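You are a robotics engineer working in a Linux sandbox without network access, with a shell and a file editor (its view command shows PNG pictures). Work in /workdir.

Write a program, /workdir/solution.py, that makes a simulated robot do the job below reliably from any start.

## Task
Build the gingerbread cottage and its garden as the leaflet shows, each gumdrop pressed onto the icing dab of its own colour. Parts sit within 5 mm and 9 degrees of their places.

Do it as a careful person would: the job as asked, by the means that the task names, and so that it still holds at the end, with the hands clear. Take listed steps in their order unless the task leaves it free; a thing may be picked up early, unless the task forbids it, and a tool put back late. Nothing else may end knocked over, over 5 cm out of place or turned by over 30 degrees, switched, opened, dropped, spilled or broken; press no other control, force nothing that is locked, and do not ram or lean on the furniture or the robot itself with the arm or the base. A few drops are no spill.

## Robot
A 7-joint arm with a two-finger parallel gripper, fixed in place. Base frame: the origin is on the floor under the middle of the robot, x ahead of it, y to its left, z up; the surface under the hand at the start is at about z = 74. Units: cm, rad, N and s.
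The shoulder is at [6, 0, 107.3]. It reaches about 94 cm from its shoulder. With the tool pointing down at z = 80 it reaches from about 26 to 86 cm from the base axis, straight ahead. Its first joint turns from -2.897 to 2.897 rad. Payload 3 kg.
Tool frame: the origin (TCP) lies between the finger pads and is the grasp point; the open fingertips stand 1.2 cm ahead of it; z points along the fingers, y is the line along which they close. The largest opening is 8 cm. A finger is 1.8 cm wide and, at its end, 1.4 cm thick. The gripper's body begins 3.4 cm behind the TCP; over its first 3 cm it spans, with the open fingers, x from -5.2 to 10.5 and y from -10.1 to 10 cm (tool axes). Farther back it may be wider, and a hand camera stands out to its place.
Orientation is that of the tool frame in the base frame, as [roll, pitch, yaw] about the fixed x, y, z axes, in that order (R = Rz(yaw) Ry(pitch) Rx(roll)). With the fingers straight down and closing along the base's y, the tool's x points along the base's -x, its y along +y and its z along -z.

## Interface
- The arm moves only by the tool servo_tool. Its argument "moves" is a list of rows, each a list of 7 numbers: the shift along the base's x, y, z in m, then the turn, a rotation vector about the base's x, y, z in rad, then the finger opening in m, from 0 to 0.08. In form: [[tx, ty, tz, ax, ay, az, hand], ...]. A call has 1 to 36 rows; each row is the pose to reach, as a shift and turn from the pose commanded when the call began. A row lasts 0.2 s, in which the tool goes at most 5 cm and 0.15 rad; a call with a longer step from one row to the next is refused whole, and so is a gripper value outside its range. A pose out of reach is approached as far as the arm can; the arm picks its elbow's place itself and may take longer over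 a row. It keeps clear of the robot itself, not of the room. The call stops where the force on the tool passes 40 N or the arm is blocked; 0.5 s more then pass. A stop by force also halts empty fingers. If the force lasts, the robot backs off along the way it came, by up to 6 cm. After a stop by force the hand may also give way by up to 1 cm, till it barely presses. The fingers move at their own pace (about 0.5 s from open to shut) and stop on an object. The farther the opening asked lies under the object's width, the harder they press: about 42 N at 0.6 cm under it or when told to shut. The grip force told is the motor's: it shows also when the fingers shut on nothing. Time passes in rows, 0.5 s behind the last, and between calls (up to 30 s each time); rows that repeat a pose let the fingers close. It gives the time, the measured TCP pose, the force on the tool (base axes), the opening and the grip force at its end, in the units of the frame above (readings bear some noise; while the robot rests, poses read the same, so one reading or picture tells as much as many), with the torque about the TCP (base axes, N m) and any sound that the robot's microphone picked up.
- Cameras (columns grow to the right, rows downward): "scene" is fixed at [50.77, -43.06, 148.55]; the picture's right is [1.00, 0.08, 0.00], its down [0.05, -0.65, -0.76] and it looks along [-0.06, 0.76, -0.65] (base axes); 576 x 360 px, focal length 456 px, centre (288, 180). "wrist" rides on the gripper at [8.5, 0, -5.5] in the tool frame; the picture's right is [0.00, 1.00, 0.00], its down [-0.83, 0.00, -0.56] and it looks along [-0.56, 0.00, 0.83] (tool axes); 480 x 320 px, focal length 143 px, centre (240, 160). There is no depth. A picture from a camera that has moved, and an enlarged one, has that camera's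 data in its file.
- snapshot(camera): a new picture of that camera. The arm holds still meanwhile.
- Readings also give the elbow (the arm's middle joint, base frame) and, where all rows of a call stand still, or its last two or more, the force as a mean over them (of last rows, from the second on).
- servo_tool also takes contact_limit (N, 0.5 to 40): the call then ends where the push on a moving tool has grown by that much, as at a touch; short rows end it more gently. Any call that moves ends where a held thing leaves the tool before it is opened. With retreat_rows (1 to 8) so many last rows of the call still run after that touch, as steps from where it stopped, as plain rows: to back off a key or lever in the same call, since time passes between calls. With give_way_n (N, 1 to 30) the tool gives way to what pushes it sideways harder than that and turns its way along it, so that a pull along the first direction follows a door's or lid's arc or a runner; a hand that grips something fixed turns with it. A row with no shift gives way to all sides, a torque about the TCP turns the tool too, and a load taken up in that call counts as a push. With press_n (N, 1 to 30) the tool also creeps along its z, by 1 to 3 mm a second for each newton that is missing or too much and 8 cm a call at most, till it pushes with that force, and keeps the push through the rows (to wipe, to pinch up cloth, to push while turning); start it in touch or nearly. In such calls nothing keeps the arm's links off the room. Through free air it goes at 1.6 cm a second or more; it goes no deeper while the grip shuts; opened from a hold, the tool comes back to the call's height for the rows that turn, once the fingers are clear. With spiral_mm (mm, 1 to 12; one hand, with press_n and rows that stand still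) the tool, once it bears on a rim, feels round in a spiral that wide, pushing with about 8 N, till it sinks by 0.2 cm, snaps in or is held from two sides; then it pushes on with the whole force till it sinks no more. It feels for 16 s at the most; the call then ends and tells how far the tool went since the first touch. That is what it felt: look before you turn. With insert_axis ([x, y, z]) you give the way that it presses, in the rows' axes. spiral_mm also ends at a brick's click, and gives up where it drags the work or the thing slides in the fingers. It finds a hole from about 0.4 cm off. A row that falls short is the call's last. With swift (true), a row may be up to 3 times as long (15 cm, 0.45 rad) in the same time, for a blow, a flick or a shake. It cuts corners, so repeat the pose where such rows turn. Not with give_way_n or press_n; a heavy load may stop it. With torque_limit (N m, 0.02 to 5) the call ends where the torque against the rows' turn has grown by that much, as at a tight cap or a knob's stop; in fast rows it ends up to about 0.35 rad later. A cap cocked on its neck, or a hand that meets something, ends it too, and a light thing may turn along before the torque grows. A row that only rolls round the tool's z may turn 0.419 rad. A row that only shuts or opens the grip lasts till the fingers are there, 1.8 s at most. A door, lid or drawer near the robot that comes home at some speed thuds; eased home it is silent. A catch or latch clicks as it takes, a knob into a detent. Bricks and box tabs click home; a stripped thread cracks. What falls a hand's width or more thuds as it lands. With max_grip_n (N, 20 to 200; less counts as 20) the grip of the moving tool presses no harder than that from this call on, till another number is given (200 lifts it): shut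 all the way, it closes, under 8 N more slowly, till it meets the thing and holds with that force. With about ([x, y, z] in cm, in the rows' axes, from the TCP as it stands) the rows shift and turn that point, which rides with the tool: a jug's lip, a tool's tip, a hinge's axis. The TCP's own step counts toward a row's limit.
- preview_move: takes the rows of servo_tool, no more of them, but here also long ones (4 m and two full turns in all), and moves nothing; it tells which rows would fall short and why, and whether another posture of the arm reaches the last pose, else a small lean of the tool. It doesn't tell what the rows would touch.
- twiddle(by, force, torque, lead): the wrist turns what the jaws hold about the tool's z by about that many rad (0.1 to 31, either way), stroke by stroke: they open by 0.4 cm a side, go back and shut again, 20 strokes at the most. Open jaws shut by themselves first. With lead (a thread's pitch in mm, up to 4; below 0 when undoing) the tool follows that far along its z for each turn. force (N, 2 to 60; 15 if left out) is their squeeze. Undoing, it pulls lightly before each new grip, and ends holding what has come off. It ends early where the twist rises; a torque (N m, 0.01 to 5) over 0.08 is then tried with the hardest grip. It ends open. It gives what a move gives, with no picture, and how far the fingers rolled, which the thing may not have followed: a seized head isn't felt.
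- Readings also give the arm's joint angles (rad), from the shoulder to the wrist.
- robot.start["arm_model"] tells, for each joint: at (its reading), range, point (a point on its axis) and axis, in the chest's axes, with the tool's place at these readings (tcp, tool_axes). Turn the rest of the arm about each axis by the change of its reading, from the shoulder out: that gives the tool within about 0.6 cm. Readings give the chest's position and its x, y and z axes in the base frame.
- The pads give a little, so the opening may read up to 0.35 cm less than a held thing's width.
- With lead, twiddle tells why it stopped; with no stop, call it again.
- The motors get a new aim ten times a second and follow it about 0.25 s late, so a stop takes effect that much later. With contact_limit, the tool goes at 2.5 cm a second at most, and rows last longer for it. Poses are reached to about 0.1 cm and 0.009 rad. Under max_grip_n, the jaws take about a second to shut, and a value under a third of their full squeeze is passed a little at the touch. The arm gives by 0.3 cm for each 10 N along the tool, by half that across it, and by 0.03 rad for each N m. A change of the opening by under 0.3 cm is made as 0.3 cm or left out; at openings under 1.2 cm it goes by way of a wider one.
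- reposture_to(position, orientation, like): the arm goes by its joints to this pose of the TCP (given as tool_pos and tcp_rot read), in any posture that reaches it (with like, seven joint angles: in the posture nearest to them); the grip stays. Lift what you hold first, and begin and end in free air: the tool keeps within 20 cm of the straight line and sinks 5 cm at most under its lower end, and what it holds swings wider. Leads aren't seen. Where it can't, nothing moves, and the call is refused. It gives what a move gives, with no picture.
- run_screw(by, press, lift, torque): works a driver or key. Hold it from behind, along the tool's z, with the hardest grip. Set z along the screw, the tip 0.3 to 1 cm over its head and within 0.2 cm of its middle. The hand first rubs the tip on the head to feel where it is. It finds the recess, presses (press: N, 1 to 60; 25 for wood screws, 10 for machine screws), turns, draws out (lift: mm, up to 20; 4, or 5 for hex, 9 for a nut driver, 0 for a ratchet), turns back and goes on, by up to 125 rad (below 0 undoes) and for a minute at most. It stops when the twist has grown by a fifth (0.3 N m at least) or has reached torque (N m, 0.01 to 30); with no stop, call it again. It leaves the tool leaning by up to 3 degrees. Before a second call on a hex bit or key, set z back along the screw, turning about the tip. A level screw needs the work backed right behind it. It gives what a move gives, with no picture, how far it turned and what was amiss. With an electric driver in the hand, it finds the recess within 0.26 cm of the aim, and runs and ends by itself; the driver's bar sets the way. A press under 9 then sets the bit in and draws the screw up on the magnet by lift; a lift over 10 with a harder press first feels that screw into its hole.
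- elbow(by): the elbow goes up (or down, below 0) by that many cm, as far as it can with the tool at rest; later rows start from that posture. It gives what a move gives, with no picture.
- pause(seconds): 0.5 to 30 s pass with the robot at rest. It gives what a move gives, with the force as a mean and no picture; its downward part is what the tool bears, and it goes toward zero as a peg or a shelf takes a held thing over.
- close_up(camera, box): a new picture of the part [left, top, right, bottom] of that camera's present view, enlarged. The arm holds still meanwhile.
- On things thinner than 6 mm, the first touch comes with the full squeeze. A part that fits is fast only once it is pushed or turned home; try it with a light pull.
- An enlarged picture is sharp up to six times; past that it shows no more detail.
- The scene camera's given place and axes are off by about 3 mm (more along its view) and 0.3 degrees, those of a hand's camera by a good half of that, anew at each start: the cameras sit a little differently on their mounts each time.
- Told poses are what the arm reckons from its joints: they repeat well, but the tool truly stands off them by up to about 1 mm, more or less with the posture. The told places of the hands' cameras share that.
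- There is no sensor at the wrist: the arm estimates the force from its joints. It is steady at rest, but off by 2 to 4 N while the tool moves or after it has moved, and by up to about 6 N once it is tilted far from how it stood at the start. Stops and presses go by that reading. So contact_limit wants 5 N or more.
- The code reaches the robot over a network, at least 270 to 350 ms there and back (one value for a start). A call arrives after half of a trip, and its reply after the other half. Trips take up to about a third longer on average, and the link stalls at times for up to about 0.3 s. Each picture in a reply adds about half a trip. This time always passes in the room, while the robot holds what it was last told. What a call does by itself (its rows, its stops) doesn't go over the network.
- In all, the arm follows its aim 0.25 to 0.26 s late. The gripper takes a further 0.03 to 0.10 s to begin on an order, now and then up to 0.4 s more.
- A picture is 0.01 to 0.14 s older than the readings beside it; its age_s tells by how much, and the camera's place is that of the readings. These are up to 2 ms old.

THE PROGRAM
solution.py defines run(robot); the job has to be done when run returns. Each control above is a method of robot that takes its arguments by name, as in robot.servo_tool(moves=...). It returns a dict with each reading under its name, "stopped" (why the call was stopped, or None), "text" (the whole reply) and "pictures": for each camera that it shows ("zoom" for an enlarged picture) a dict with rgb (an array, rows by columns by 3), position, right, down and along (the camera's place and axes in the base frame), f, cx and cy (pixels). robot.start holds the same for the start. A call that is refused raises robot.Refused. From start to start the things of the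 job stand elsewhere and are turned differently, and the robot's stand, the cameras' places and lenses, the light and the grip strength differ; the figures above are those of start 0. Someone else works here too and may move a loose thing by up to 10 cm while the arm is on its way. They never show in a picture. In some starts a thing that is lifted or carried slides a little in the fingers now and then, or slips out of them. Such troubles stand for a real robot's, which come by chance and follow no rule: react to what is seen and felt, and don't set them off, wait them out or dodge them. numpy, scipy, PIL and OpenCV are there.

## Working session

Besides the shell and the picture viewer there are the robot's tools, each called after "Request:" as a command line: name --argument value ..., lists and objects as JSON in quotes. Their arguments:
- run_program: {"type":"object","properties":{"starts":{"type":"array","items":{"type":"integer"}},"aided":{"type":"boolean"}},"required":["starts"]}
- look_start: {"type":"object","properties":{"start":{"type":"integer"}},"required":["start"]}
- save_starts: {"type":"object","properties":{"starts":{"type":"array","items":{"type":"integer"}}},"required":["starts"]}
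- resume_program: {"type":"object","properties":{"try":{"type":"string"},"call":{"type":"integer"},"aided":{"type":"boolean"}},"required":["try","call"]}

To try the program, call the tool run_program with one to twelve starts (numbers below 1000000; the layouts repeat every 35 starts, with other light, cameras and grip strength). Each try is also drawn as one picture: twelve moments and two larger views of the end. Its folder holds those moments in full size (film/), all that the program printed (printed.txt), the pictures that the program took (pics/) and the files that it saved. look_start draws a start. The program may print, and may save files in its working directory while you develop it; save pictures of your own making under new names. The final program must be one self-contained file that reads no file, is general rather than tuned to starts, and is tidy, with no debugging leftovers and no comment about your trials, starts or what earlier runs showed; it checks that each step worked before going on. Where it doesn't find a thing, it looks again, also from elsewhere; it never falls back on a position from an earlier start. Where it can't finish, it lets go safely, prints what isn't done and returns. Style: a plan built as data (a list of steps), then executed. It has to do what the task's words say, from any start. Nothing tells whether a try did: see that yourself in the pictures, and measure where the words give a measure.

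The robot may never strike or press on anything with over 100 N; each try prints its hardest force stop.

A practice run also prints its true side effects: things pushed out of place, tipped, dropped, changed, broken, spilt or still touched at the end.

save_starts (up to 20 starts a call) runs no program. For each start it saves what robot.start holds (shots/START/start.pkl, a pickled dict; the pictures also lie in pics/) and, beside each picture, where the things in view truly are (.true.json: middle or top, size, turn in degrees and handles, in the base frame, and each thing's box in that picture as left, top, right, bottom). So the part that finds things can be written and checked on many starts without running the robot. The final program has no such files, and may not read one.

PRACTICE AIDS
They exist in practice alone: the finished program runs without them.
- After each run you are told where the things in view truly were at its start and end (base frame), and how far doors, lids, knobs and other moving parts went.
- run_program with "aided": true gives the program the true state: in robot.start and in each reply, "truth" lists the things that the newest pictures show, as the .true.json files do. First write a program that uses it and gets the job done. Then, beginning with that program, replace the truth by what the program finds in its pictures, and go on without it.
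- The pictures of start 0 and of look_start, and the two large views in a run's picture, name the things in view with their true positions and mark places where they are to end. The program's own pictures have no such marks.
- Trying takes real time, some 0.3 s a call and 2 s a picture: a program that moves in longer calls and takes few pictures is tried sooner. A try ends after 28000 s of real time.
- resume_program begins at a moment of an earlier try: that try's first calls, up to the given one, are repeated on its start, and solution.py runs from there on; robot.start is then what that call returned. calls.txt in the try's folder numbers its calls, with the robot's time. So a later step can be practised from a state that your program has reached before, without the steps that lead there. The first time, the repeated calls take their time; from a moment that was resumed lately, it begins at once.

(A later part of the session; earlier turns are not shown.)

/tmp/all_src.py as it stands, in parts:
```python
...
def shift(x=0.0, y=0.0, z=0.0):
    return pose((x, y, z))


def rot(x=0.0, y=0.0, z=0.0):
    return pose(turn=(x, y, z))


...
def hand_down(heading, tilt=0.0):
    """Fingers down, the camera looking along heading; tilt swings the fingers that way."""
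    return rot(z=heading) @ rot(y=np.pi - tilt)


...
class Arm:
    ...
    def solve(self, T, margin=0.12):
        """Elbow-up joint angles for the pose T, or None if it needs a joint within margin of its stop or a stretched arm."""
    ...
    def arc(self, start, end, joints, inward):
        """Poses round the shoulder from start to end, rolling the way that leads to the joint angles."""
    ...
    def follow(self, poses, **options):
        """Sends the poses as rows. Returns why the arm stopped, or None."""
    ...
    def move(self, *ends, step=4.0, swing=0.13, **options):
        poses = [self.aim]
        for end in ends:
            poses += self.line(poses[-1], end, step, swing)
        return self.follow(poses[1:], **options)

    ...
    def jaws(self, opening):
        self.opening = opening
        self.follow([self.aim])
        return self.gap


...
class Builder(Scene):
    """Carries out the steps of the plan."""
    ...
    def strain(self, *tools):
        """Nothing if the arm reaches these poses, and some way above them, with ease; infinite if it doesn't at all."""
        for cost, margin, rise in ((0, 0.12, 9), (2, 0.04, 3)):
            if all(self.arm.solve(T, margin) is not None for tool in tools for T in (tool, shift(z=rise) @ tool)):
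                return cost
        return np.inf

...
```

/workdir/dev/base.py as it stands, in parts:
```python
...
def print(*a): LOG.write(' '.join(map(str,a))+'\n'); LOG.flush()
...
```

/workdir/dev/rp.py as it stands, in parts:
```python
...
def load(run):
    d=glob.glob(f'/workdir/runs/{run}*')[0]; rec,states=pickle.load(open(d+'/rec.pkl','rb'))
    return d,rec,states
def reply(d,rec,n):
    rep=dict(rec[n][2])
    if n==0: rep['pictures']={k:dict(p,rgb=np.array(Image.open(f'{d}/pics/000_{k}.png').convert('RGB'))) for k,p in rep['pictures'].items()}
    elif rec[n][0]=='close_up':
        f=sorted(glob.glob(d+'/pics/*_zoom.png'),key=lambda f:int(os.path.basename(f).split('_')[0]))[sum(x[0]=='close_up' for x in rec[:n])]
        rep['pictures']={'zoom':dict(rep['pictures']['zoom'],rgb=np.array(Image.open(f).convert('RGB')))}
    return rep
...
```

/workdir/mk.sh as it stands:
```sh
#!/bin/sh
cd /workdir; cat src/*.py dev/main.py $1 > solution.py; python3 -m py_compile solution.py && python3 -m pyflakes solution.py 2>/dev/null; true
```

```bash
cd /workdir && cat dev/g4.py; cat dev/x_grip.py; cat dev/mkres.py; cat dev/j4.py; python3 dev/j4.py 077_start146 103 113
```

```text
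import sys,glob,pickle,numpy as np
seen={}
for d in sorted(glob.glob('/workdir/runs/0[3-9]*')):
    try: rec,_=pickle.load(open(d+'/rec.pkl','rb'))
    except Exception: continue
    s=d.split('start')[1]; e=seen.setdefault(s,dict(shut=[],hold=[],cr=[],gum=[]))
    for n,(k,kw,r) in enumerate(rec):
        if k=='servo_tool' and len(kw['moves'])==1 and np.abs(kw['moves'][0][:6]).max()<1e-6:
            o=kw['moves'][0][6]
            if o==0 and r['finger_gap']<.1: e['shut'].append(r['finger_force'])
            if abs(o-.0046)<1e-6:
                if 'crash' in r['text']: e['cr'].append(d[-12:-9]+':'+str(n))
                else: e['hold'].append(r['finger_force'])
            if abs(o-.0175)<1e-6: e['gum'].append(r['finger_force'])
for s,e in sorted(seen.items(),key=lambda p:np.median(p[1]['shut'] or [0])):
    if e['shut']: print(s,'shut',np.round(np.percentile(e['shut'],[0,50,100]),1),'hold',len(e['hold']),np.round(np.percentile(e['hold'] or [0],[0,50,100]),1),'gum',np.round(np.median(e['gum'] or [0]),1),e['cr'])

SEQ=[(1.0,a) for a in (.44,.42,.40,.38) for _ in range(5)]+[(1.1,a) for a in (.5,.46,.42) for _ in range(5)]
def _run(robot):
    b=Builder(robot); arm=b.arm; tr=robot.start['truth']
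    for name,z in (('doorway gable',8.7),):
        t=[t for t in tr if name in t['name']][0]
        T=shift(*t['centre'][:2],74.8)@rot(z=np.radians(t['yaw']))
        opts=[T@shift(0,0,z)@hand_down(h,tl)@shift(z=-.3) for tl in (0.15,-.15,.3,-.3) for h in (0,np.pi)]
        tool=[o for o in opts if not b.strain(o)][0]
        arm.move(shift(z=max(0,100-arm.aim[2,3]))@arm.aim); up=shift(z=100-tool[2,3])@tool
        arm.follow(arm.arc(arm.aim,up,arm.solve(up),0)); arm.move(shift(z=3)@tool); arm.heard=''
        last=None
        for n,v in enumerate(SEQ):
            if v!=last: print(); print(v,end=': '); last=v
            if n%5<3: arm.jaws(1.5); arm.move(shift(z=3)@tool,step=1.5); arm.jaws(0.); arm.jaws(1.5); arm.move(shift(z=1)@tool,tool,step=1.)
            else: arm.jaws(1.8)
            g0=arm.jaws(v[0]); t0=arm.reply['clock']; arm.jaws(v[1]); print(f"{g0:.2f}>{arm.gap:.2f}/{arm.grip_force:.1f}/{arm.reply['clock']-t0:.1f}",end=' ')
            if 'crash' in arm.heard: print('BROKE'); break
        arm.jaws(2); arm.move(shift(z=4)@tool,step=1.5)
"""mkres.py RUN N [STEPS]: solution.py that resumes the plan at the step that began at call N"""
import sys,pickle,base64,glob,os
d=glob.glob(f'/workdir/runs/{sys.argv[1]}*')[0]; n=int(sys.argv[2]); steps=int(sys.argv[3]) if len(sys.argv)>3 else 99
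rec,states=pickle.load(open(d+'/rec.pkl','rb'))
assert n in states,sorted(states)
last=[x for x in rec[:n+1] if x[0]!='close_up' and 'joint angles' in x[2]][-1][2]
last={k:v for k,v in last.items() if k not in('truth','pictures')}
start={k:v for k,v in rec[0][2].items() if k!='truth'}
blob=base64.b64encode(pickle.dumps((start,last,states[n]))).decode()
open('/tmp/x_resume.py','w').write(f'''
def _run(robot):
    import base64
    start,last,state=pickle.loads(base64.b64decode("{blob}"))
    start['pictures']['wrist']['rgb']=np.zeros((320,480,3),np.uint8)
    robot.start=start; robot.rec[0]=('start',{{}},robot.slim(start))
    b=Builder(robot)
    idx,things,b.camera.white,b.camera.amend,aim,b.arm.opening=state
    for t,(nm_,c,l) in zip(b.things,things):
        t.carrier=None if c is None else b.things[c]; t.local=l; t.step=next((s for s in PLAN if s.part==t.name and np.linalg.norm((s.goal-l)[:3,3])<1),None) if t.carrier is b.board else None
    b.arm.read(last); b.arm.aim=aim
    try:
        for step in PLAN[idx:idx+{steps}]: b.do(step)
    except Trouble as t: print('Stopped',t)
    b.withdraw()
''')
os.system('/workdir/mk.sh /tmp/x_resume.py')
print(open(d+'/calls.txt').read().split('\n')[n-2:n+2])
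from rp import *
d,rec,st=load(sys.argv[1])
for n in range(int(sys.argv[2]),int(sys.argv[3])):
    k,kw,r=rec[n]
    if k=='servo_tool': print(n,len(kw['moves']),np.round(np.array(kw['moves'][-1])*[100,100,100,1,1,1,100],3),'|',np.round(r['tool_pos'],2),np.round(r['tcp_rot'],3),np.round(r['joint angles'],2),r['contact_force'],r['finger_gap'],r['finger_force'])
    else: print(n,k,np.round(list(r['pictures'].values())[0]['position'],3))
print(rec[int(sys.argv[3])-1][2]['text'][:900])
103 close_up [ 75.06  27.38 104.01]
104 1 [0. 0. 0. 0. 0. 0. 0.] | [77.33 21.35 96.17] [ 3.14  -0.3    1.948] [0.17 0.77 0.08 1.21 0.26 1.22 1.32] [-2.4, 0.6, -0.4] 0.0 19.8
105 1 [0.  0.  0.  0.  0.  0.  1.5] | [77.33 21.35 96.16] [ 3.14  -0.3    1.948] [0.17 0.77 0.08 1.21 0.26 1.22 1.32] [-2.2, 0.4, -0.7] 1.5 0.1
106 19 [-2.16  11.762 -8.879 -0.184 -0.26   1.156  1.5  ] | [75.21 33.19 87.29] [-3.14   0.002  3.112] [ 0.36  0.94  0.14  1.14 -0.13  1.07  0.54] [-1.4, 1.0, 0.2] 1.5 0.1
107 close_up [66.8 33.4 92.8]
108 2 [-0.032 -0.048 -1.445  0.001  0.     0.005  1.5  ] | [75.13 33.06 85.88] [-3.14   0.002  3.121] [ 0.36  0.96  0.14  1.15 -0.14  1.04  0.53] [-0.9, 1.1, -0.6] 1.5 0.0
109 5 [ 0.001  0.02  -2.     0.     0.     0.     1.5  ] | [75.13 33.04 83.86] [-3.14   0.002  3.121] [ 0.36  0.99  0.14  1.14 -0.14  1.02  0.53] [-2.0, 1.5, -0.5] 1.5 0.1
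110 1 [0. 0. 0. 0. 0. 0. 1.] | [75.17 33.13 83.85] [-3.14   0.002  3.121] [ 0.36  0.99  0.14  1.14 -0.14  1.02  0.53] [-1.9, 1.9, -0.5] 0.99 0.0
111 1 [0.   0.   0.   0.   0.   0.   0.46] | [75.18 33.13 83.86] [-3.14   0.002  3.121] [ 0.36  0.99  0.14  1.14 -0.14  1.02  0.53] [-1.9, 1.9, -0.3] 0.65 23.9
112 close_up [66.78 33.3  89.41]
1.83 times; it has an f, cx and cy of its own
```

```bash
cd /workdir && sed -n 271,330p runs/077_start143/log.txt; python3 dev/j4.py 077_start143 402 412
```

```text
396 === STEP fence clock 829.5
398 spot small rack 0.738 [0.0 0.0 -0.004]
398 refit small rack 0.958 [-0.002 -0.019 0.003] [-0.0 0.0 0.003]
398 choose fence 0.639 [0.839 -0.0 3.937] -0.296 0.955
402 refit fence 0.892 [0.049 -0.005 -0.003] [0.001 -0.0 -0.001]
406 gripped 0.6 7.8
407 off [-0.013 -0.054 0.04] [-0.003 -0.0 0.001]
409 STOP stopped in row 17: the held thing left the tool; the commanded pose is now the measured one [0.1, 1.1, -0.5]
409 trouble the arm was stopped on its way (stopped in row 17: the held thing left the tool; the commanded pose is now the measured one)
414 spot small rack 0.596 [0.0 0.0 -0.003]
414 refit small rack 0.935 [-0.015 -0.029 0.003] [-0.0 0.0 0.004]
417 refit small rack 0.892 [0.029 -0.012 -0.001] [-0.0 -0.0 -0.0]
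417 trouble the fence isn't where it should be
420 spot small rack 0.591 [0.0 0.0 -0.002]
420 refit small rack 0.966 [0.03 -0.043 0.003] [-0.0 -0.0 0.004]
422 refit small rack 0.879 [0.005 0.006 -0.003] [0.0 -0.0 -0.001]
424 refit small rack 0.963 [0.015 -0.022 0.003] [0.0 -0.0 0.0]
424 trouble the fence isn't where it should be
427 spot small rack 0.581 [0.0 0.0 -0.003]
427 refit small rack 0.966 [-0.045 0.01 0.004] [-0.0 -0.0 0.003]
429 refit small rack 0.887 [0.017 0.029 -0.004] [0.0 -0.0 -0.001]
431 refit small rack 0.919 [0.036 0.025 0.002] [0.0 0.0 0.001]
431 trouble the fence isn't where it should be
434 spot small rack 0.588 [0.0 0.0 -0.001]
434 refit small rack 0.966 [-0.026 -0.072 0.004] [-0.0 -0.0 0.003]
436 refit small rack 0.886 [0.014 0.024 -0.005] [0.0 -0.0 -0.001]
438 refit small rack 0.942 [0.026 0.006 0.003] [0.0 -0.0 0.001]
438 trouble the fence isn't where it should be
440 untwist 3.0 [0.946 0.649 -0.607 1.644 0.314 0.855 0.641] [0.48 0.498 -0.045 1.609 -0.118 0.932 0.885]
443 spot small rack 0.589 [0.0 0.0 -0.002]
443 refit small rack 0.972 [-0.06 -0.008 0.003] [-0.0 -0.0 0.003]
445 refit small rack 0.886 [0.008 0.037 -0.005] [0.0 -0.0 -0.001]
447 refit small rack 0.933 [0.008 -0.008 0.004] [0.0 0.0 0.001]
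447 trouble the fence isn't where it should be
449 END clock 941.4
402 close_up [71.23 16.89 85.01]
403 2 [-0.002 -0.012 -1.436  0.005  0.003 -0.001  1.5  ] | [74.93 25.89 80.76] [ 3.138  0.302 -1.953] [ 0.37  0.85 -0.04  1.54  0.47  0.6  -1.21] [-0.3, 1.0, 1.7] 1.5 0.1
404 5 [ 0.003 -0.001 -2.     0.     0.     0.     1.5  ] | [74.86 25.83 78.8 ] [ 3.138  0.302 -1.953] [ 0.36  0.89 -0.03  1.53  0.47  0.58 -1.22] [0.3, 1.5, 2.4] 1.5 0.0
405 1 [0. 0. 0. 0. 0. 0. 1.] | [74.85 25.84 78.8 ] [ 3.138  0.302 -1.953] [ 0.36  0.89 -0.03  1.53  0.47  0.58 -1.22] [0.3, 1.5, 2.5] 1.0 0.1
406 1 [0.   0.   0.   0.   0.   0.   0.46] | [74.86 25.84 78.8 ] [ 3.138  0.302 -1.953] [ 0.36  0.89 -0.03  1.53  0.47  0.58 -1.22] [0.2, 1.4, 2.6] 0.6 7.8
407 close_up [71.21 16.89 81.58]
408 4 [0.   0.   3.5  0.   0.   0.   0.46] | [74.87 25.87 82.27] [ 3.138  0.301 -1.953] [ 0.37  0.82 -0.04  1.55  0.45  0.62 -1.2 ] [0.6, 1.5, -0.8] 0.6 7.8
409 36 [-15.518   1.5     9.676  -0.082   0.08    2.559   0.46 ] | [68.27 26.87 87.49] [-3.129  0.076 -0.883] [ 0.37  0.63  0.02  1.68  0.09  0.84 -1.92] [0.1, 1.1, -0.5] 0.4 0.1
410 2 [0.   0.   2.   0.   0.   0.   0.46] | [68.26 26.87 89.53] [-3.129  0.076 -0.885] [ 0.37  0.6   0.02  1.68  0.08  0.88 -1.92] [-0.6, 1.0, -1.3] 0.4 0.1
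411 1 [0.  0.  0.  0.  0.  0.  1.5] | [68.26 26.88 89.52] [-3.129  0.076 -0.885] [ 0.37  0.6   0.02  1.68  0.08  0.88 -1.92] [-0.5, 1.1, -1.3] 1.5 0.1
clock: 866.4
tool_pos: [68.26, 26.88, 89.52]
tcp_rot: [-3.129, 0.076, -0.885]
contact_force: [-0.5, 1.1, -1.3]
mean force: [-0.5, 1.02, -1.32]
ft_torque: [-0.2, 0.0, -0.15]
finger_gap: 1.5
finger_force: 0.1
joint angles: [0.372, 0.597, 0.023, 1.677, 0.084, 0.88, -1.918]
elbow: [28.8, 9.09, 128.78]
joints allow a turn about the tool's z of: [4.363, -2.269]
chest position: [-0.0, -0.0, 107.31]
chest axes: [[1.0, 0.0, 0.0], [0.0, 1.0, 0.0], [0.0, 0.0, 1.0]]
```

```bash
cd /workdir && python3 dev/g4.py; cat dev/v1.py; ls runs/077_start143/film runs/077_start143/pics | tail -30
```

```text
125 shut [13.8 15.6 15.9] hold 9 [3.7 3.9 4.5] gum 7.6 []
114 shut [14.7 15.7 16.3] hold 92 [0.  3.2 5. ] gum 0.0 []
142 shut [14.7 16.4 16.8] hold 10 [3.4 4.2 4.7] gum 8.3 []
109 shut [14.6 16.5 17. ] hold 9 [3.7 4.  4.5] gum 3.6 []
106 shut [15.6 17.2 17.6] hold 12 [3.7 4.2 4.5] gum 0.0 []
147 shut [14.8 17.4 17.8] hold 10 [3.5 4.5 4.8] gum 6.3 []
167 shut [15.  17.9 18.4] hold 9 [3.7 4.6 4.9] gum 6.6 []
120 shut [16.3 18.  18.4] hold 9 [3.8 4.4 4.8] gum 7.6 []
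162 shut [16.3 18.  18.8] hold 15 [4.4 4.7 5. ] gum 0.0 []
139 shut [16.3 18.5 19.5] hold 9 [4.  4.5 5. ] gum 8.8 []
71 shut [18.1 18.9 19.3] hold 0 [0. 0. 0.] gum 0.0 []
146 shut [18.6 19.6 19.8] hold 3 [4.3 4.7 5.2] gum 0.0 ['077:111']
123 shut [18.1 20.3 21.2] hold 125 [0.  5.1 5.8] gum 0.0 ['045:107']
122 shut [18.9 20.5 21.1] hold 19 [4.  4.9 5.4] gum 0.0 []
156 shut [17.6 20.6 21. ] hold 10 [4.7 5.1 5.5] gum 7.2 []
132 shut [20.7 20.7 20.7] hold 1 [4.5 4.5 4.5] gum 0.0 []
121 shut [20.8 21.1 21.4] hold 14 [4.8 5.2 5.7] gum 0.0 []
135 shut [21.2 21.2 21.2] hold 0 [0. 0. 0.] gum 0.0 ['068:28']
108 shut [19.2 21.6 22.8] hold 10 [4.5 5.4 5.6] gum 8.2 []
160 shut [20.6 21.8 22.3] hold 9 [4.1 5.5 5.7] gum 7.6 []
148 shut [20.3 21.9 22.6] hold 9 [4.5 5.6 6.3] gum 4.7 []
118 shut [19.4 22.  22.3] hold 10 [4.8 5.2 5.8] gum 10.2 []
76 shut [20.6 22.7 23.1] hold 8 [4.8 5.4 5.9] gum 0.0 []
111 shut [23.3 23.4 23.9] hold 14 [0.1 5.4 6.2] gum 0.0 ['039:73']
116 shut [21.9 23.9 24.6] hold 9 [5.  6.  6.2] gum 8.6 []
159 shut [21.1 24.2 25. ] hold 97 [4.6 6.2 7.5] gum 0.0 ['050:298', '051:161', '054:34', '054:56', '054:74', '054:105']
70 shut [22.7 25.  25.5] hold 9 [5.5 5.9 6.5] gum 5.7 []
74 shut [25.2 25.4 25.9] hold 5 [5.7 6.1 6.6] gum 0.0 []
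141 shut [23.  25.7 26.2] hold 9 [5.7 6.4 7. ] gum 9.0 []
126 shut [23.5 26.4 26.8] hold 9 [5.8 6.4 7.1] gum 10.0 []
154 shut [23.5 26.4 26.9] hold 9 [5.9 6.4 7. ] gum 9.8 []
117 shut [26.1 26.7 26.8] hold 5 [5.4 6.  6.8] gum 0.0 []
137 shut [25.7 27.2 27.6] hold 9 [6.2 7.2 7.5] gum 10.4 []
134 shut [25.4 27.3 27.7] hold 9 [6.3 6.7 7.7] gum 5.6 []
112 shut [27.4 28.8 29.5] hold 20 [0.1 6.7 7.8] gum 0.0 ['039:61', '040:45']
105 shut [25.6 28.9 29.4] hold 9 [6.7 7.1 7.9] gum 10.1 []
107 shut [26.6 29.  29.6] hold 10 [6.3 7.4 8. ] gum 10.7 []
119 shut [26.8 30.2 31. ] hold 211 [0.  7.6 8.6] gum 0.0 ['042:135', '047:7', '047:40', '049:297', '051:166', '054:34', '054:52', '054:71', '054:165', '054:188']
110 shut [27.2 30.3 30.8] hold 9 [6.8 7.2 8. ] gum 11.4 []
138 shut [28.  30.8 31.2] hold 9 [5.9 7.6 8.4] gum 11.1 []
130 shut [29.8 31.6 32.2] hold 9 [7.  8.  8.5] gum 11.4 []
140 shut [31.3 31.7 32.1] hold 8 [7.2 7.7 8.4] gum 0.0 []
113 shut [29.2 31.8 32.4] hold 24 [5.8 7.4 8.7] gum 0.0 ['039:41', '040:45']
143 shut [30.6 31.8 32.2] hold 12 [6.1 7.8 8.6] gum 0.0 []
128 shut [27.8 32.2 32.8] hold 9 [6.7 8.2 8.6] gum 13.4 []
145 shut [28.2 32.4 32.8] hold 9 [7.7 8.  8.8] gum 15.2 []
131 shut [29.1 33.1 33.8] hold 9 [6.8 8.3 8.8] gum 11.8 []
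115 shut [ 3.2 33.8 34.8] hold 153 [ 0.   8.7 10.4] gum 12.2 ['047:31', '049:246', '051:207', '054:37', '054:59', '054:77', '054:99', '054:117']
133 shut [22.2 33.9 34.4] hold 13 [6.9 8.5 9. ] gum 0.0 []
136 shut [31.  34.5 35.2] hold 9 [7.3 8.7 9.4] gum 12.2 []
144 shut [30.4 34.7 35.2] hold 11 [6.6 8.6 9.5] gum 12.1 []
127 shut [33.7 34.8 35.5] hold 88 [7.  9.  9.9] gum 0.0 []
129 shut [32.7 34.8 35.3] hold 14 [8.  8.6 9.5] gum 0.0 []
from rp import *
def show(run,ns,cols=4,scale=.8,k=1):
    S=shots(run); ims=[]; tags=[]
    for n in ns:
        nx=min([m for m in S if m>n] or [n]); b,v=at(run,n); b2,_=at(run,nx); items=[]
        if b.held:
            i=b.things.index(b.held); same=b2.held is not None and b2.things.index(b2.held)==i
            items.append((b.held.shape,v.tool@(b2.hold if same else b.hold),b.blockers(b.held)))
        items.append((b.board.shape,b2.board.T,b.blockers(b.board)))
        for t in b2.things[2:]:
            if t is not b2.held and t.T is not None and not(b.held and b.things.index(b.held)==b2.things.index(t)) and np.linalg.norm((t.T-v.tool)[:2,3])<4 and t.kind!='rack': items.append((t.shape,t.T,b2.blockers(t)))
        ims.append(overlay(v,items,k) if OV else np.clip(v.rgb*200,0,255).astype(np.uint8)); tags.append(n)
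    sheet(ims,cols,tags,scale)
OV=True
if __name__=='__main__':
    run=sys.argv[1]; a=sys.argv[2:]
    if 'raw' in a: OV=False; a.remove('raw')
    S=sorted(shots(run)); ns=[]
    for x in a:
        if '-' in x: lo,hi=map(int,x.split('-')); ns+=[n for n in S if lo<=n<=hi]
        else: ns.append(int(x))
    show(run,ns,cols=min(4,len(ns)) if len(ns)>4 else 2,scale=.75 if len(ns)>4 else 1.3)
455_zoom.json
455_zoom.png
462_zoom.json
462_zoom.png
465_zoom.json
465_zoom.png
468_zoom.json
468_zoom.png
470_zoom.json
470_zoom.png
472_zoom.json
472_zoom.png
476_zoom.json
476_zoom.png
478_zoom.json
478_zoom.png
480_zoom.json
480_zoom.png
483_zoom.json
483_zoom.png
485_zoom.json
485_zoom.png
487_zoom.json
487_zoom.png
492_zoom.json
492_zoom.png
494_zoom.json
494_zoom.png
496_zoom.json
496_zoom.png
```

View /workdir/runs/077_start143/film.png

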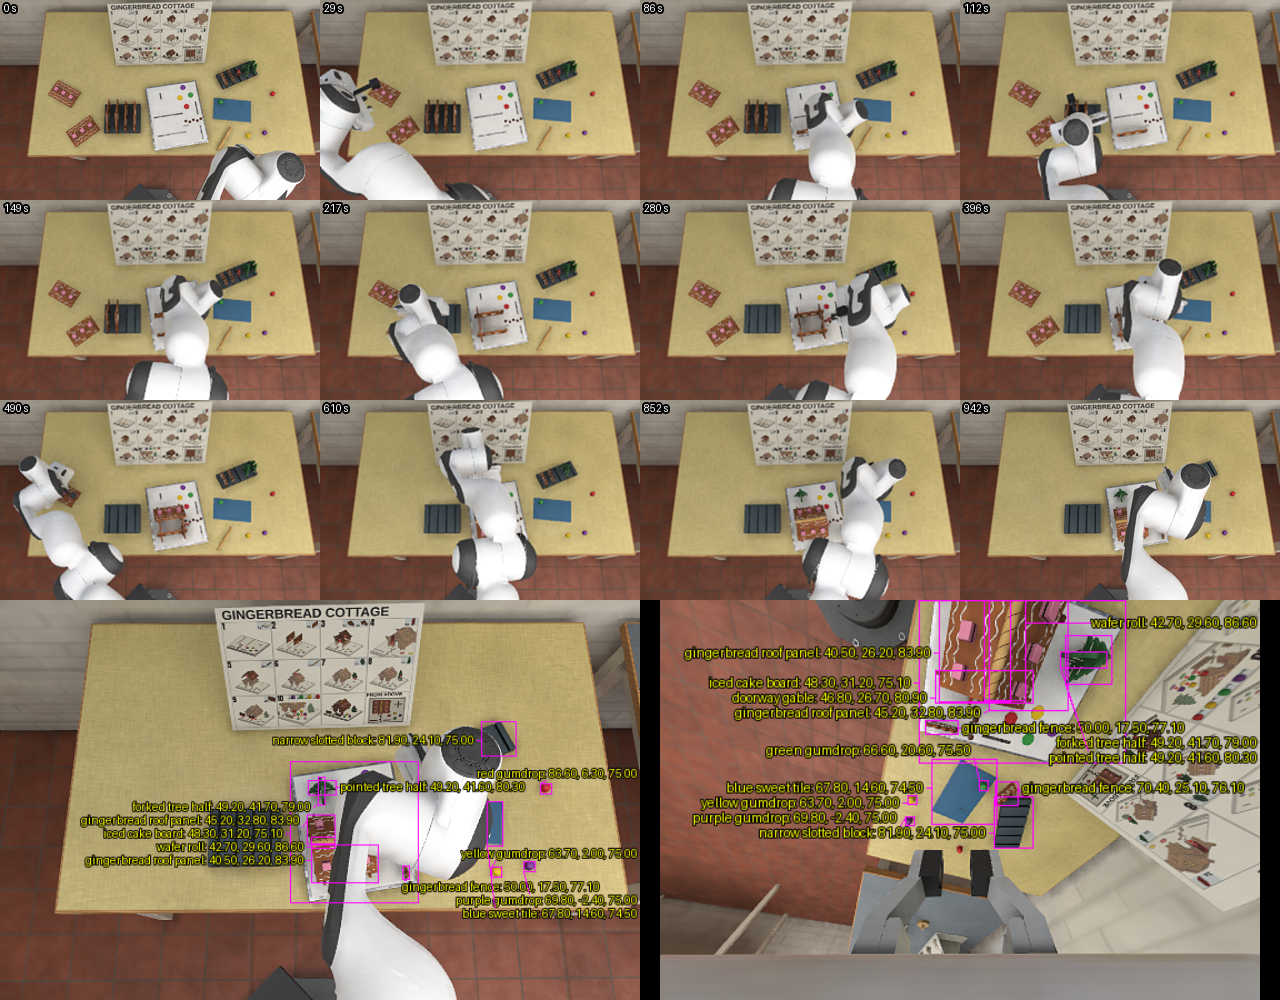

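```bash
cd /workdir/dev && cat > g5.py <<'EOF'
import sys,glob,pickle,numpy as np
for d in sorted(glob.glob('/workdir/runs/0[3-9]*')):
    try: rec,_=pickle.load(open(d+'/rec.pkl','rb'))
    except Exception: continue
    sv=[(n,kw,r) for n,(k,kw,r) in enumerate(rec) if k=='servo_tool']
    shut=[r['finger_force'] for n,kw,r in sv if kw['moves'][-1][6]==0 and r['finger_gap']<.1]
    for i,(n,kw,r) in enumerate(sv):
        if 'crash' in r['text'] and len(kw['moves'])==1 and np.abs(kw['moves'][0][:6]).max()<1e-6:
            p=sv[i-1]
            print(d[-12:],n,'ask',round(p[1]['moves'][-1][6]*100,2),'>',round(kw['moves'][0][6]*100,2),'gap',p[2]['finger_gap'],'>',r['finger_gap'],'F',r['finger_force'],'shut',np.median(shut or [0]),'dt',round(r['clock']-p[2]['clock'],2),{k:v for k,v in kw.items() if k!='moves'})
EOF
python3 g5.py; python3 - <<'EOF'
import pickle,numpy as np
rec,_=pickle.load(open('/workdir/runs/077_start146/rec.pkl','rb'))
for n in (110,111): print(rec[n][2]['text'],'\n')
for n,(k,kw,r) in enumerate(rec):
    if k=='servo_tool' and len(kw['moves'])==1 and np.abs(kw['moves'][0][:6]).max()<1e-6: print(n,kw['moves'][0][6]*100,r['finger_gap'],r['finger_force'],round(r['clock']-rec[n-1][2].get('clock',0),2))
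EOF
```

```text
/030_start71 21 ask 3.0 > 0.0 gap 2.97 > 0.55 F 24.3 shut 18.9 dt 1.2 {}
/030_start79 21 ask 3.0 > 0.0 gap 3.0 > 0.59 F 37.2 shut 0.0 dt 1.3 {}
039_start111 73 ask 1.5 > 0.46 gap 1.46 > 0.4 F 0.1 shut 23.4 dt 1.6 {}
039_start112 61 ask 1.5 > 0.46 gap 1.44 > 0.38 F 0.1 shut 28.15 dt 1.6 {}
039_start113 41 ask 1.5 > 0.46 gap 1.48 > 0.41 F 0.0 shut 29.3 dt 1.7 {}
040_start112 45 ask 1.5 > 0.46 gap 1.47 > 0.38 F 0.0 shut 27.4 dt 1.5 {}
040_start113 45 ask 1.5 > 0.46 gap 1.48 > 0.41 F 0.0 shut 29.2 dt 1.7 {}
042_start119 135 ask 1.5 > 0.46 gap 1.5 > 0.4 F 0.0 shut 30.3 dt 1.2 {}
045_start123 107 ask 1.5 > 0.46 gap 1.5 > 0.65 F 24.0 shut 20.5 dt 1.5 {}
047_start115 31 ask 1.8 > 0.46 gap 1.79 > 0.62 F 23.2 shut 33.95 dt 1.9 {}
047_start119 7 ask 1.5 > 0.46 gap 1.5 > 0.61 F 37.8 shut 30.1 dt 1.5 {}
047_start119 40 ask 1.8 > 0.46 gap 1.8 > 0.4 F 0.0 shut 30.1 dt 1.2 {}
049_start115 246 ask 1.2 > 0.46 gap 1.2 > 0.74 F 38.1 shut 33.9 dt 1.2 {}
049_start119 297 ask 1.5 > 0.46 gap 1.5 > 0.61 F 38.4 shut 30.2 dt 1.0 {}
049_start119 327 ask 1.5 > 1.0 gap 1.43 > 1.02 F 0.0 shut 30.2 dt 1.0 {}
050_start159 298 ask 1.0 > 0.46 gap 0.99 > 0.57 F 19.4 shut 24.3 dt 2.0 {}
051_start115 207 ask 1.0 > 0.46 gap 0.99 > 0.76 F 37.7 shut 32.1 dt 1.9 {}
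051_start115 220 ask 1.5 > 0.0 gap 1.5 > 0.64 F 23.5 shut 32.1 dt 2.0 {'max_grip_n': 20}
051_start115 349 ask 1.5 > 0.0 gap 1.5 > 0.0 F 3.2 shut 32.1 dt 1.4 {'max_grip_n': 20}
051_start119 144 ask 1.5 > 0.0 gap 1.5 > 0.7 F 23.2 shut 29.950000000000003 dt 1.9 {'max_grip_n': 20}
051_start119 166 ask 1.0 > 0.46 gap 0.97 > 0.82 F 20.7 shut 29.950000000000003 dt 2.2 {}
051_start119 179 ask 1.5 > 0.0 gap 1.5 > 0.68 F 19.1 shut 29.950000000000003 dt 1.9 {'max_grip_n': 20}
051_start119 309 ask 1.5 > 0.0 gap 1.5 > 0.6 F 19.1 shut 29.950000000000003 dt 2.2 {'max_grip_n': 20}
051_start159 143 ask 1.5 > 0.0 gap 1.5 > 0.73 F 31.0 shut 23.0 dt 1.6 {'max_grip_n': 20}
051_start159 161 ask 1.0 > 0.46 gap 0.99 > 0.81 F 19.0 shut 23.0 dt 1.8 {}
051_start159 174 ask 1.5 > 0.0 gap 1.5 > 0.64 F 24.4 shut 23.0 dt 2.0 {'max_grip_n': 20}
051_start159 302 ask 1.5 > 0.0 gap 1.5 > 0.57 F 18.6 shut 23.0 dt 2.0 {'max_grip_n': 20}
052_start119 229 ask 1.0 > 0.56 gap 1.0 > 0.68 F 19.5 shut 30.0 dt 2.2 {}
052_start119 289 ask 1.0 > 0.56 gap 1.0 > 0.6 F 0.0 shut 30.0 dt 1.8 {}
052_start159 73 ask 1.0 > 0.56 gap 0.99 > 0.68 F 20.1 shut 24.0 dt 2.2 {}
052_start159 103 ask 1.0 > 0.56 gap 0.99 > 0.99 F 18.7 shut 24.0 dt 1.9 {}
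052_start159 133 ask 1.0 > 0.56 gap 0.99 > 0.66 F 19.4 shut 24.0 dt 1.8 {}
052_start159 149 ask 1.0 > 0.56 gap 0.99 > 0.57 F 29.7 shut 24.0 dt 1.3 {}
054_start115 37 ask 1.0 > 0.46 gap 0.97 > 0.76 F 22.0 shut 34.2 dt 2.0 {}
054_start115 59 ask 1.0 > 0.46 gap 0.99 > 1.2 F 41.4 shut 34.2 dt 1.9 {}
054_start115 77 ask 1.0 > 0.46 gap 0.97 > 0.69 F 39.0 shut 34.2 dt 1.7 {}
054_start115 99 ask 1.0 > 0.46 gap 0.97 > 0.6 F 5.8 shut 34.2 dt 1.8 {}
054_start115 117 ask 1.0 > 0.46 gap 0.99 > 0.6 F 6.1 shut 34.2 dt 2.1 {}
054_start119 34 ask 1.0 > 0.46 gap 0.97 > 0.79 F 23.0 shut 29.9 dt 1.8 {}
054_start119 52 ask 1.0 > 0.46 gap 0.97 > 0.76 F 21.1 shut 29.9 dt 1.7 {}
054_start119 71 ask 1.0 > 0.46 gap 0.96 > 0.85 F 20.6 shut 29.9 dt 2.5 {}
054_start119 165 ask 1.5 > 0.46 gap 1.5 > 0.6 F 7.3 shut 29.9 dt 1.2 {}
054_start119 188 ask 1.0 > 0.46 gap 0.97 > 0.58 F 9.0 shut 29.9 dt 1.8 {}
054_start159 34 ask 1.0 > 0.46 gap 0.99 > 0.86 F 19.5 shut 22.6 dt 1.9 {}
054_start159 56 ask 1.0 > 0.46 gap 0.99 > 1.12 F 31.3 shut 22.6 dt 2.1 {}
054_start159 74 ask 1.0 > 0.46 gap 0.97 > 0.73 F 18.2 shut 22.6 dt 1.8 {}
054_start159 105 ask 1.0 > 0.46 gap 0.99 > 0.59 F 7.1 shut 22.6 dt 2.2 {}
055_start115 33 ask 1.0 > 0.35 gap 0.99 > 0.51 F 22.7 shut 32.5 dt 1.6 {}
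055_start115 47 ask 1.0 > 0.35 gap 0.99 > 0.71 F 23.5 shut 32.5 dt 1.7 {}
055_start115 61 ask 1.0 > 0.35 gap 0.99 > 0.64 F 23.0 shut 32.5 dt 1.5 {}
055_start115 75 ask 1.0 > 0.35 gap 0.99 > 0.57 F 14.3 shut 32.5 dt 1.6 {}
055_start119 30 ask 1.0 > 0.35 gap 1.0 > 0.61 F 21.3 shut 28.25 dt 1.7 {}
055_start119 44 ask 1.0 > 0.35 gap 1.0 > 0.68 F 19.8 shut 28.25 dt 1.9 {}
055_start119 115 ask 1.1 > 0.35 gap 1.06 > 0.73 F 39.1 shut 28.25 dt 1.0 {}
055_start119 129 ask 1.0 > 0.35 gap 1.0 > 0.6 F 15.7 shut 28.25 dt 1.7 {}
055_start119 143 ask 1.0 > 0.35 gap 1.0 > 0.58 F 12.9 shut 28.25 dt 1.9 {}
056_start123 37 ask 1.0 > 0.42 gap 1.0 > 0.72 F 22.2 shut 20.45 dt 1.8 {}
056_start127 37 ask 1.0 > 0.42 gap 0.99 > 0.87 F 32.6 shut 34.8 dt 1.8 {}
057_start115 59 ask 1.1 > 0.48 gap 1.08 > 0.48 F 41.1 shut 33.7 dt 1.2 {}
057_start115 88 ask 1.1 > 0.48 gap 1.08 > 1.1 F 34.6 shut 33.7 dt 1.5 {}
057_start115 105 ask 1.1 > 0.48 gap 1.08 > 0.46 F 0.2 shut 33.7 dt 1.5 {}
057_start115 121 ask 1.1 > 0.48 gap 1.08 > 0.6 F 5.3 shut 33.7 dt 1.8 {}
057_start115 137 ask 1.1 > 0.48 gap 1.08 > 0.6 F 5.8 shut 33.7 dt 1.9 {}
057_start119 56 ask 1.1 > 0.48 gap 1.09 > 0.84 F 22.3 shut 30.25 dt 1.9 {}
057_start119 72 ask 1.1 > 0.48 gap 1.09 > 0.68 F 18.8 shut 30.25 dt 1.9 {}
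057_start119 89 ask 1.1 > 0.48 gap 1.08 > 0.79 F 19.9 shut 30.25 dt 1.9 {}
057_start119 227 ask 1.1 > 0.48 gap 1.09 > 0.58 F 5.2 shut 30.25 dt 2.0 {}
057_start159 56 ask 1.1 > 0.48 gap 1.1 > 0.51 F 29.9 shut 24.2 dt 2.0 {}
057_start159 179 ask 1.1 > 0.48 gap 1.1 > 0.68 F 27.3 shut 24.2 dt 1.9 {}
058_start115 135 ask 0.46 > 1.5 gap 0.6 > 1.5 F 0.0 shut 33.95 dt 1.3 {}
068_start135 28 ask 1.0 > 0.46 gap 1.01 > 0.41 F 0.0 shut 21.2 dt 1.2 {}
077_start146 111 ask 1.0 > 0.46 gap 0.99 > 0.65 F 23.9 shut 19.6 dt 1.1 {}
clock: 225.3
tool_pos: [75.17, 33.13, 83.85]
tcp_rot: [-3.14, 0.002, 3.121]
contact_force: [-1.9, 1.9, -0.5]
mean force: [-1.83, 1.68, -0.46]
ft_torque: [-0.01, -0.18, 0.14]
finger_gap: 0.99
finger_force: 0.0
joint angles: [0.36, 0.993, 0.138, 1.138, -0.138, 1.019, 0.529]
elbow: [34.6, 11.91, 117.7]
joints allow a turn about the tool's z of: [1.745, -4.363]
chest position: [-0.01, 0.01, 107.29]
chest axes: [[1.0, 0.0, 0.0], [0.0, 1.0, 0.0], [0.0, 0.0, 1.0]] 

clock: 226.4
tool_pos: [75.18, 33.13, 83.86]
tcp_rot: [-3.14, 0.002, 3.121]
contact_force: [-1.9, 1.9, -0.3]
mean force: [-1.76, 1.83, -0.41]
ft_torque: [0.0, -0.16, 0.13]
finger_gap: 0.65
finger_force: 23.9
joint angles: [0.36, 0.993, 0.138, 1.138, -0.138, 1.019, 0.529]
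elbow: [34.6, 11.91, 117.7]
joints allow a turn about the tool's z of: [1.745, -4.363]
chest position: [-0.01, 0.01, 107.29]
chest axes: [[1.0, 0.0, 0.0], [0.0, 1.0, 0.0], [0.0, 0.0, 1.0]]
heard: crash 

2 8.0 7.99 0.0 1.1
6 3.0 3.03 0.1 12.5
18 3.0 3.03 0.0 32.7
24 0.0 0.0 18.6 59.1
25 1.5 1.5 0.0 1.4
30 1.0 0.99 0.1 1.3
31 0.45999999999999996 0.61 4.3 1.2
47 1.5 1.5 0.0 1.3
53 0.0 0.0 19.8 114.5
54 1.5 1.5 0.0 1.3
59 1.0 0.99 0.1 1.3
60 0.45999999999999996 0.61 5.2 1.2
76 1.5 1.5 0.0 1.1
82 0.0 0.0 19.4 170.4
83 1.5 1.5 0.1 1.3
88 1.0 0.99 0.0 1.2
89 0.45999999999999996 0.61 4.7 1.1
98 1.5 1.5 0.0 1.3
104 0.0 0.0 19.8 214.4
105 1.5 1.5 0.1 1.3
110 1.0 0.99 0.0 1.2
111 0.45999999999999996 0.65 23.9 1.1
120 1.5 1.53 0.1 1.3
```

```bash
cd /workdir && for r in 052_start119 054_start119 055_start119 056_start127 057_start119 058_start115; do echo "== $r"; head -c 1500 runs/$r/printed.txt; echo; done; ls runs | tail -32 | tr '\n' ' '
```

```text
== 052_start119
0.5 0.58 1.4 | 0.52 0.6 1.4 | 0.54 0.6 1.7 | 0.56 0.46 1.2 | 0.58 0.58 1.5 | 0.6 0.6 1.4 | 0.62 0.6 1.6 | 
fence closeB ok 35 0.60/0.1/4.0 0.60/0.1/2.8 0.61/0.1/2.4 0.58/4.4/2.6 0.60/1.1/2.6 0.60/0.1/2.4 0.61/0.1/2.6 0.61/0.1/2.4 0.60/2.0/2.4
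fence closeB BROKE 4 0.60/0.0/2.7 0.60/0.1/2.6 0.61/0.0/6.8 0.61/0.1/3.1 0.68/19.5/3.4 0.61/0.0/6.8 0.61/0.1/3.1 0.68/19.5/3.4
door closeB ok 5 0.60/0.1/2.7 0.58/3.1/2.8 0.63/0.1/2.7 0.66/0.0/2.6 0.63/0.1/2.8 0.60/0.9/7.1 0.66/0.0/2.6 0.63/0.1/2.8 0.60/0.9/7.1
wall closeB BROKE 2 0.60/5.1/2.4 0.60/0.5/2.4 0.60/0.0/3.0 0.60/5.1/2.4 0.60/0.5/2.4 0.60/0.0/3.0

== 054_start119
fence 2.8 3.65 tilt 0.30 BROKE 1 1.0 0.58/7.1 0.79/23.0
fence 0 3.75 tilt 0.00 BROKE 1 1.0 0.58/7.3 0.76/21.1
door 0 4.75 tilt 0.75 BROKE 1 1.0 0.58/7.5 0.85/20.6
forked tree 0 7.2 tilt 0.00 BROKE 20 1.5 0.60/7.8 0.60/8.3 0.60/8.0
pointed tree 0 8.2 tilt 0.00 BROKE 2 1.0 0.58/7.5 0.58/6.2 0.58/9.0

== 055_start119
fence 2.8 3.65 tilt 0.30 BROKE 0 1.0 .00/21*1.7
fence 0 3.75 tilt 0.00 BROKE 0 1.0 .00/20*1.9
door 0 4.75 tilt 0.75 BROKE 14 1.1 .00/20*1.8 .03/12 .94/10 .94/11 .94/11*1.6 .94/11 .94/11 .94/10 .94/12 .94/11 .94/12 .94/11 .94/11 .94/11 .06/39
forked tree 0 7.2 tilt 0.00 BROKE 0 1.0 .00/16*1.7
pointed tree 0 8.2 tilt 0.00 BROKE 0 1.0 .00/13*1.9

== 056_start127

(1.0, 0.44): 0.99>0.60/8.9/1.3 0.99>0.60/9.1/1.3 0.99>0.60/8.6/1.1 0.99>0.60/13.6/1.3 0.99>0.60/13.6/1.1 
(1.0, 0.42): 0.99>0.87/32.6/1.8 BROKE

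== 057_start119
1.02 1.0 0.4 1.2 | 1.04 1.0 0.4 1.0 | 1.06 1.09 0.4 1.0 | 1.08 1.09 0.4 1.2 | 1.12 1.09 0.4 1.2 | 1.16 1.2 0.4 1.2 | 
fence 2.8 3.65 tilt 0.30 BROKE 1 1.1 8 22*1.9
fence 0 3.75 tilt 0.00 BROKE 1 1.1 8 19*1.9
door 0 4.75 tilt 0.75 BROKE 1 1.1 7 1.08/20*1.9
forked tree 0 7.2 tilt 0.00 ok 23 1.1 8 8 8 8 8 8 8 8 8 8 8 8 8 8 8 7 7 8 8 8 7 8 8 7
pointed tree 0 8.2 tilt 0.00 BROKE 5 1.1 7 8 7 8 8 5*2.0

== 058_start115
fence 2.8 3.65 tilt 0.30 ok 11 1.0 0.99/8 0.99/8 0.99/8 0.99/8 0.99/8 0.99/7 0.99/8 0.99/8 0.99/8 0.99/8 0.99/8 0.99/8
fence 0 3.75 tilt 0.00 BROKE 3 1.0 0.99/8 0.99/8 0.99/9 0.99/0
door 0 4.75 tilt 0.75 ok 11 1.0 0.99/8 0.99/8 0.99/8 0.99/8 0.99/8 0.99/7 0.99/7 0.99/8 0.99/8 0.99/8 0.99/8 0.99/8

060_start133 061_start140 062_start140 063_start140 064_start140 065_start140 066_start140 067_start140 068_start128 068_start129 068_start130 068_start131 068_start135 068_start137 068_start138 068_start139 069_start135 070_start135 071_start135 072_start135 073_start135 074_start135 075_start129 076_start129 077_start141 077_start142 077_start143 077_start144 077_start145 077_start146 077_start147 077_start148 
```

```bash
cd /workdir/dev && cat > g6.py <<'EOF'
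import sys,glob,pickle,numpy as np,collections
S=collections.defaultdict(list)
for d in sorted(glob.glob('/workdir/runs/0[3-9]*')):
    try: rec,_=pickle.load(open(d+'/rec.pkl','rb'))
    except Exception: continue
    sv=[(n,kw,r) for n,(k,kw,r) in enumerate(rec) if k=='servo_tool']
    shut=[r['finger_force'] for n,kw,r in sv if kw['moves'][-1][6]==0 and r['finger_gap']<.1]
    if not shut: continue
    for i,(n,kw,r) in enumerate(sv):
        if i and len(kw['moves'])==1 and np.abs(kw['moves'][0][:6]).max()<1e-6 and 'crash' not in r['text']:
            p=sv[i-1]; a=(round(p[1]['moves'][-1][6]*100,2),round(kw['moves'][0][6]*100,2))
            if a[1]<a[0] and a[1]>0 and rec[n-1][0]=='servo_tool': S[a].append((r['finger_gap'],r['finger_force']/np.median(shut),r['clock']-p[2]['clock']))
for a,v in sorted(S.items()):
    v=np.array(v)
    if len(v)>=8: print(a,len(v),'gap',np.percentile(v[:,0],[0,5,50,95,100]).round(2),'F/shut',np.percentile(v[:,1],[0,5,50,95,100]).round(2),'dt',np.percentile(v[:,2],[0,50,95,100]).round(1))
EOF
python3 g6.py
```

```text
(0.76, 0.46) 9 gap [0.38 0.38 0.4  0.4  0.4 ] F/shut [0.   0.   0.   0.01 0.01] dt [1.2 1.5 1.6 1.6]
(0.8, 0.46) 18 gap [0.38 0.38 0.4  0.51 0.51] F/shut [0. 0. 0. 0. 0.] dt [1.2 1.5 1.7 1.7]
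(0.84, 0.46) 9 gap [0.36 0.38 0.4  0.51 0.51] F/shut [0.   0.   0.   0.01 0.01] dt [1.2 1.4 1.6 1.6]
(0.85, 0.46) 9 gap [0.38 0.39 0.4  0.4  0.4 ] F/shut [0.   0.   0.   0.01 0.01] dt [1.3 1.5 1.7 1.7]
(0.88, 0.46) 9 gap [0.39 0.39 0.4  0.52 0.53] F/shut [0.   0.   0.   0.01 0.01] dt [1.2 1.5 1.7 1.7]
(0.9, 0.46) 9 gap [0.4 0.4 0.4 0.4 0.4] F/shut [0.   0.   0.   0.01 0.01] dt [1.  1.2 1.3 1.3]
(0.92, 0.46) 9 gap [0.4 0.4 0.4 0.4 0.4] F/shut [0.   0.   0.   0.01 0.01] dt [1.  1.3 1.5 1.6]
(1.0, 0.35) 16 gap [0.4  0.4  0.57 0.58 0.63] F/shut [0.   0.   0.39 0.5  0.7 ] dt [1.  1.2 1.7 1.8]
(1.0, 0.44) 17 gap [0.4  0.4  0.6  0.61 0.61] F/shut [0.   0.01 0.26 0.39 0.39] dt [1.  1.2 1.3 1.3]
(1.0, 0.46) 575 gap [0.39 0.56 0.6  0.6  0.61] F/shut [0.   0.2  0.26 0.29 0.33] dt [1.  1.2 1.4 1.7]
(1.0, 0.56) 62 gap [0.46 0.58 0.6  0.64 0.66] F/shut [0.   0.   0.01 0.15 0.17] dt [1.  1.4 5.9 5.9]
(1.1, 0.46) 24 gap [0.4  0.4  0.59 0.61 0.61] F/shut [0.   0.   0.25 0.28 0.29] dt [1.1 1.2 1.4 1.4]
(1.1, 0.48) 114 gap [0.57 0.58 0.59 0.6  0.6 ] F/shut [0.22 0.24 0.26 0.28 0.29] dt [1.  1.2 1.4 1.5]
(1.2, 0.46) 31 gap [0.4 0.4 0.6 0.6 0.6] F/shut [0.   0.   0.26 0.28 0.31] dt [1.  1.2 1.4 1.6]
(1.3, 0.46) 85 gap [0.38 0.4  0.58 0.6  0.6 ] F/shut [0.   0.   0.23 0.28 0.3 ] dt [1.  1.2 1.4 1.5]
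(1.3, 1.0) 26 gap [0.99 0.99 1.   1.01 1.01] F/shut [0.   0.   0.   0.01 0.01] dt [1.  1.5 1.6 1.7]
(1.4, 0.46) 22 gap [0.6 0.6 0.6 0.6 0.6] F/shut [0.24 0.24 0.26 0.27 0.28] dt [1.  1.3 1.4 1.4]
(1.45, 0.46) 20 gap [0.6 0.6 0.6 0.6 0.6] F/shut [0.22 0.23 0.26 0.28 0.28] dt [1.1 1.3 1.5 1.9]
(1.5, 0.46) 311 gap [0.36 0.57 0.59 0.61 0.61] F/shut [0.   0.2  0.25 0.28 0.33] dt [1.  1.2 1.4 1.6]
(1.5, 0.5) 22 gap [0.4  0.41 0.6  0.6  0.6 ] F/shut [0.   0.01 0.26 0.27 0.28] dt [1.1 1.3 1.4 1.6]
(1.5, 0.6) 22 gap [0.59 0.59 0.59 0.59 0.59] F/shut [0.   0.   0.   0.   0.01] dt [1.1 1.3 1.3 1.5]
(1.5, 0.76) 9 gap [0.79 0.79 0.79 0.8  0.8 ] F/shut [0.   0.   0.   0.01 0.01] dt [1.  1.3 1.4 1.4]
(1.5, 0.8) 37 gap [0.79 0.79 0.79 0.8  0.8 ] F/shut [0.   0.   0.   0.01 0.01] dt [1.  1.3 1.4 1.5]
(1.5, 0.84) 9 gap [0.79 0.79 0.79 0.8  0.8 ] F/shut [0.   0.   0.   0.01 0.01] dt [1.  1.2 1.4 1.5]
(1.5, 0.88) 9 gap [0.79 0.79 0.79 0.8  0.8 ] F/shut [0.   0.   0.   0.01 0.01] dt [1.  1.2 1.3 1.3]
(1.5, 0.92) 9 gap [1.   1.   1.   1.01 1.01] F/shut [0.   0.   0.   0.01 0.01] dt [1.  1.2 1.3 1.3]
(1.5, 1.0) 641 gap [0.92 0.99 0.99 1.01 1.05] F/shut [0.   0.   0.   0.01 0.01] dt [1.  1.2 1.3 1.5]
(1.5, 1.1) 111 gap [1.08 1.08 1.1  1.1  1.1 ] F/shut [0.   0.   0.   0.01 0.01] dt [1.  1.5 1.6 1.7]
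(1.5, 1.2) 13 gap [1.2 1.2 1.2 1.2 1.2] F/shut [0. 0. 0. 0. 0.] dt [1.  1.5 1.6 1.6]
(1.55, 0.46) 20 gap [0.6 0.6 0.6 0.6 0.6] F/shut [0.23 0.24 0.26 0.28 0.28] dt [1.1 1.3 1.4 1.4]
(1.6, 0.46) 22 gap [0.6 0.6 0.6 0.6 0.6] F/shut [0.24 0.24 0.26 0.27 0.28] dt [1.1 1.2 1.3 1.3]
(1.8, 0.46) 20 gap [0.6 0.6 0.6 0.6 0.6] F/shut [0.24 0.24 0.26 0.28 0.28] dt [1.2 1.3 1.4 1.5]
(1.8, 1.0) 87 gap [0.94 0.94 0.99 1.   1.03] F/shut [0.   0.   0.   0.01 0.01] dt [1.  1.2 1.3 1.4]
(1.8, 1.1) 52 gap [1.06 1.09 1.1  1.1  1.1 ] F/shut [0.   0.   0.   0.01 0.01] dt [1.  1.3 1.5 1.5]
(1.8, 1.2) 10 gap [1.19 1.19 1.2  1.21 1.21] F/shut [0.   0.   0.   0.01 0.01] dt [1.  1.2 1.3 1.3]
(1.8, 1.5) 9 gap [1.5 1.5 1.5 1.5 1.5] F/shut [0. 0. 0. 0. 0.] dt [1.1 1.6 1.6 1.6]
(2.2, 0.46) 20 gap [0.6 0.6 0.6 0.6 0.6] F/shut [0.25 0.25 0.26 0.27 0.27] dt [1.  1.3 1.3 1.4]
(2.4, 1.2) 44 gap [1.3  1.3  1.33 1.37 1.38] F/shut [0.18 0.2  0.23 0.34 0.37] dt [1.1 1.3 1.9 1.9]
(2.5, 1.44) 84 gap [1.64 1.65 1.66 1.68 1.68] F/shut [0.22 0.24 0.41 0.55 0.57] dt [1.  1.3 1.5 1.8]
(3.2, 1.75) 118 gap [1.91 1.92 1.95 1.98 2.23] F/shut [0.17 0.21 0.38 0.52 1.27] dt [1.  1.4 1.6 1.9]
```

```bash
cd /workdir && cat > dev/x_touch.py <<'EOF'

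SEQS=[[(0.6,a) for a in (.3,.3,.3,.25,.25,.25,.2,.2,.2,.1,.1,.1,0,0,0)],
      [(0.6,a) for a in (.2,.2,.2,.1,.1,.1,0,0,0)],
      [(0.6,a) for a in (.3,)*8]]
def _run(robot):
    b=Builder(robot); arm=b.arm; tr=robot.start['truth']
    print('empty',end=' ')
    for a in (.4,.35,.3,.25,.2,.15,.1):
        for _ in range(2):
            arm.jaws(0.); arm.jaws(1.5); g0=arm.jaws(.6); t0=arm.reply['clock']; arm.jaws(a); print(f"{a}:{g0:.2f}>{arm.gap:.2f}/{arm.reply['clock']-t0:.1f}",end=' ')
    arm.jaws(0.); print('shut',arm.grip_force)
    k=0
    for name,z in (('doorway gable',8.7),('window gable',8.7),('side wall',6.35),('forked',7.2),('pointed',8.2),('red gingerbread door',4.75)):
      for t in [t for t in tr if name in t['name']]:
        T=shift(*t['centre'][:2],74.8)@rot(z=np.radians(t['yaw']))
        opts=[T@shift(0,0,z)@hand_down(h,tl)@shift(z=-.3) for tl in (0,0.15,-.15,.3,-.3) for h in (0,np.pi)]
        opts=[o for o in opts if not b.strain(o)]
        if not opts or 'door' in name and 'gable' not in name: continue
        tool=opts[0]
        arm.move(shift(z=max(0,100-arm.aim[2,3]))@arm.aim); up=shift(z=100-tool[2,3])@tool
        arm.follow(arm.arc(arm.aim,up,arm.solve(up),0)); arm.jaws(1.5); arm.move(shift(z=3.5)@tool); arm.heard=''
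        print(name,end=': ')
        for n,v in enumerate(SEQS[k%3]):
            arm.jaws(0.); arm.jaws(1.5); arm.move(shift(z=2)@tool,step=1.5); arm.move(tool,step=.6)
            g0=arm.jaws(v[0]); f0=arm.grip_force
            if 'crash' in arm.heard: print('BROKE at touch',end=' '); break
            t0=arm.reply['clock']; arm.jaws(v[1]); print(f"{v[1]}:{g0:.2f}/{f0:.0f}>{arm.gap:.2f}/{arm.grip_force:.0f}/{arm.reply['clock']-t0:.1f}",end=' ')
            if 'crash' in arm.heard: print('BROKE',end=' '); break
            arm.jaws(1.5); arm.move(shift(z=3.5)@tool,step=1.5)
        print(); k+=1
        arm.jaws(1.8); arm.move(shift(z=4)@tool,step=1.5)
EOF
./mk.sh dev/x_touch.py
```

```text
(no output)
```

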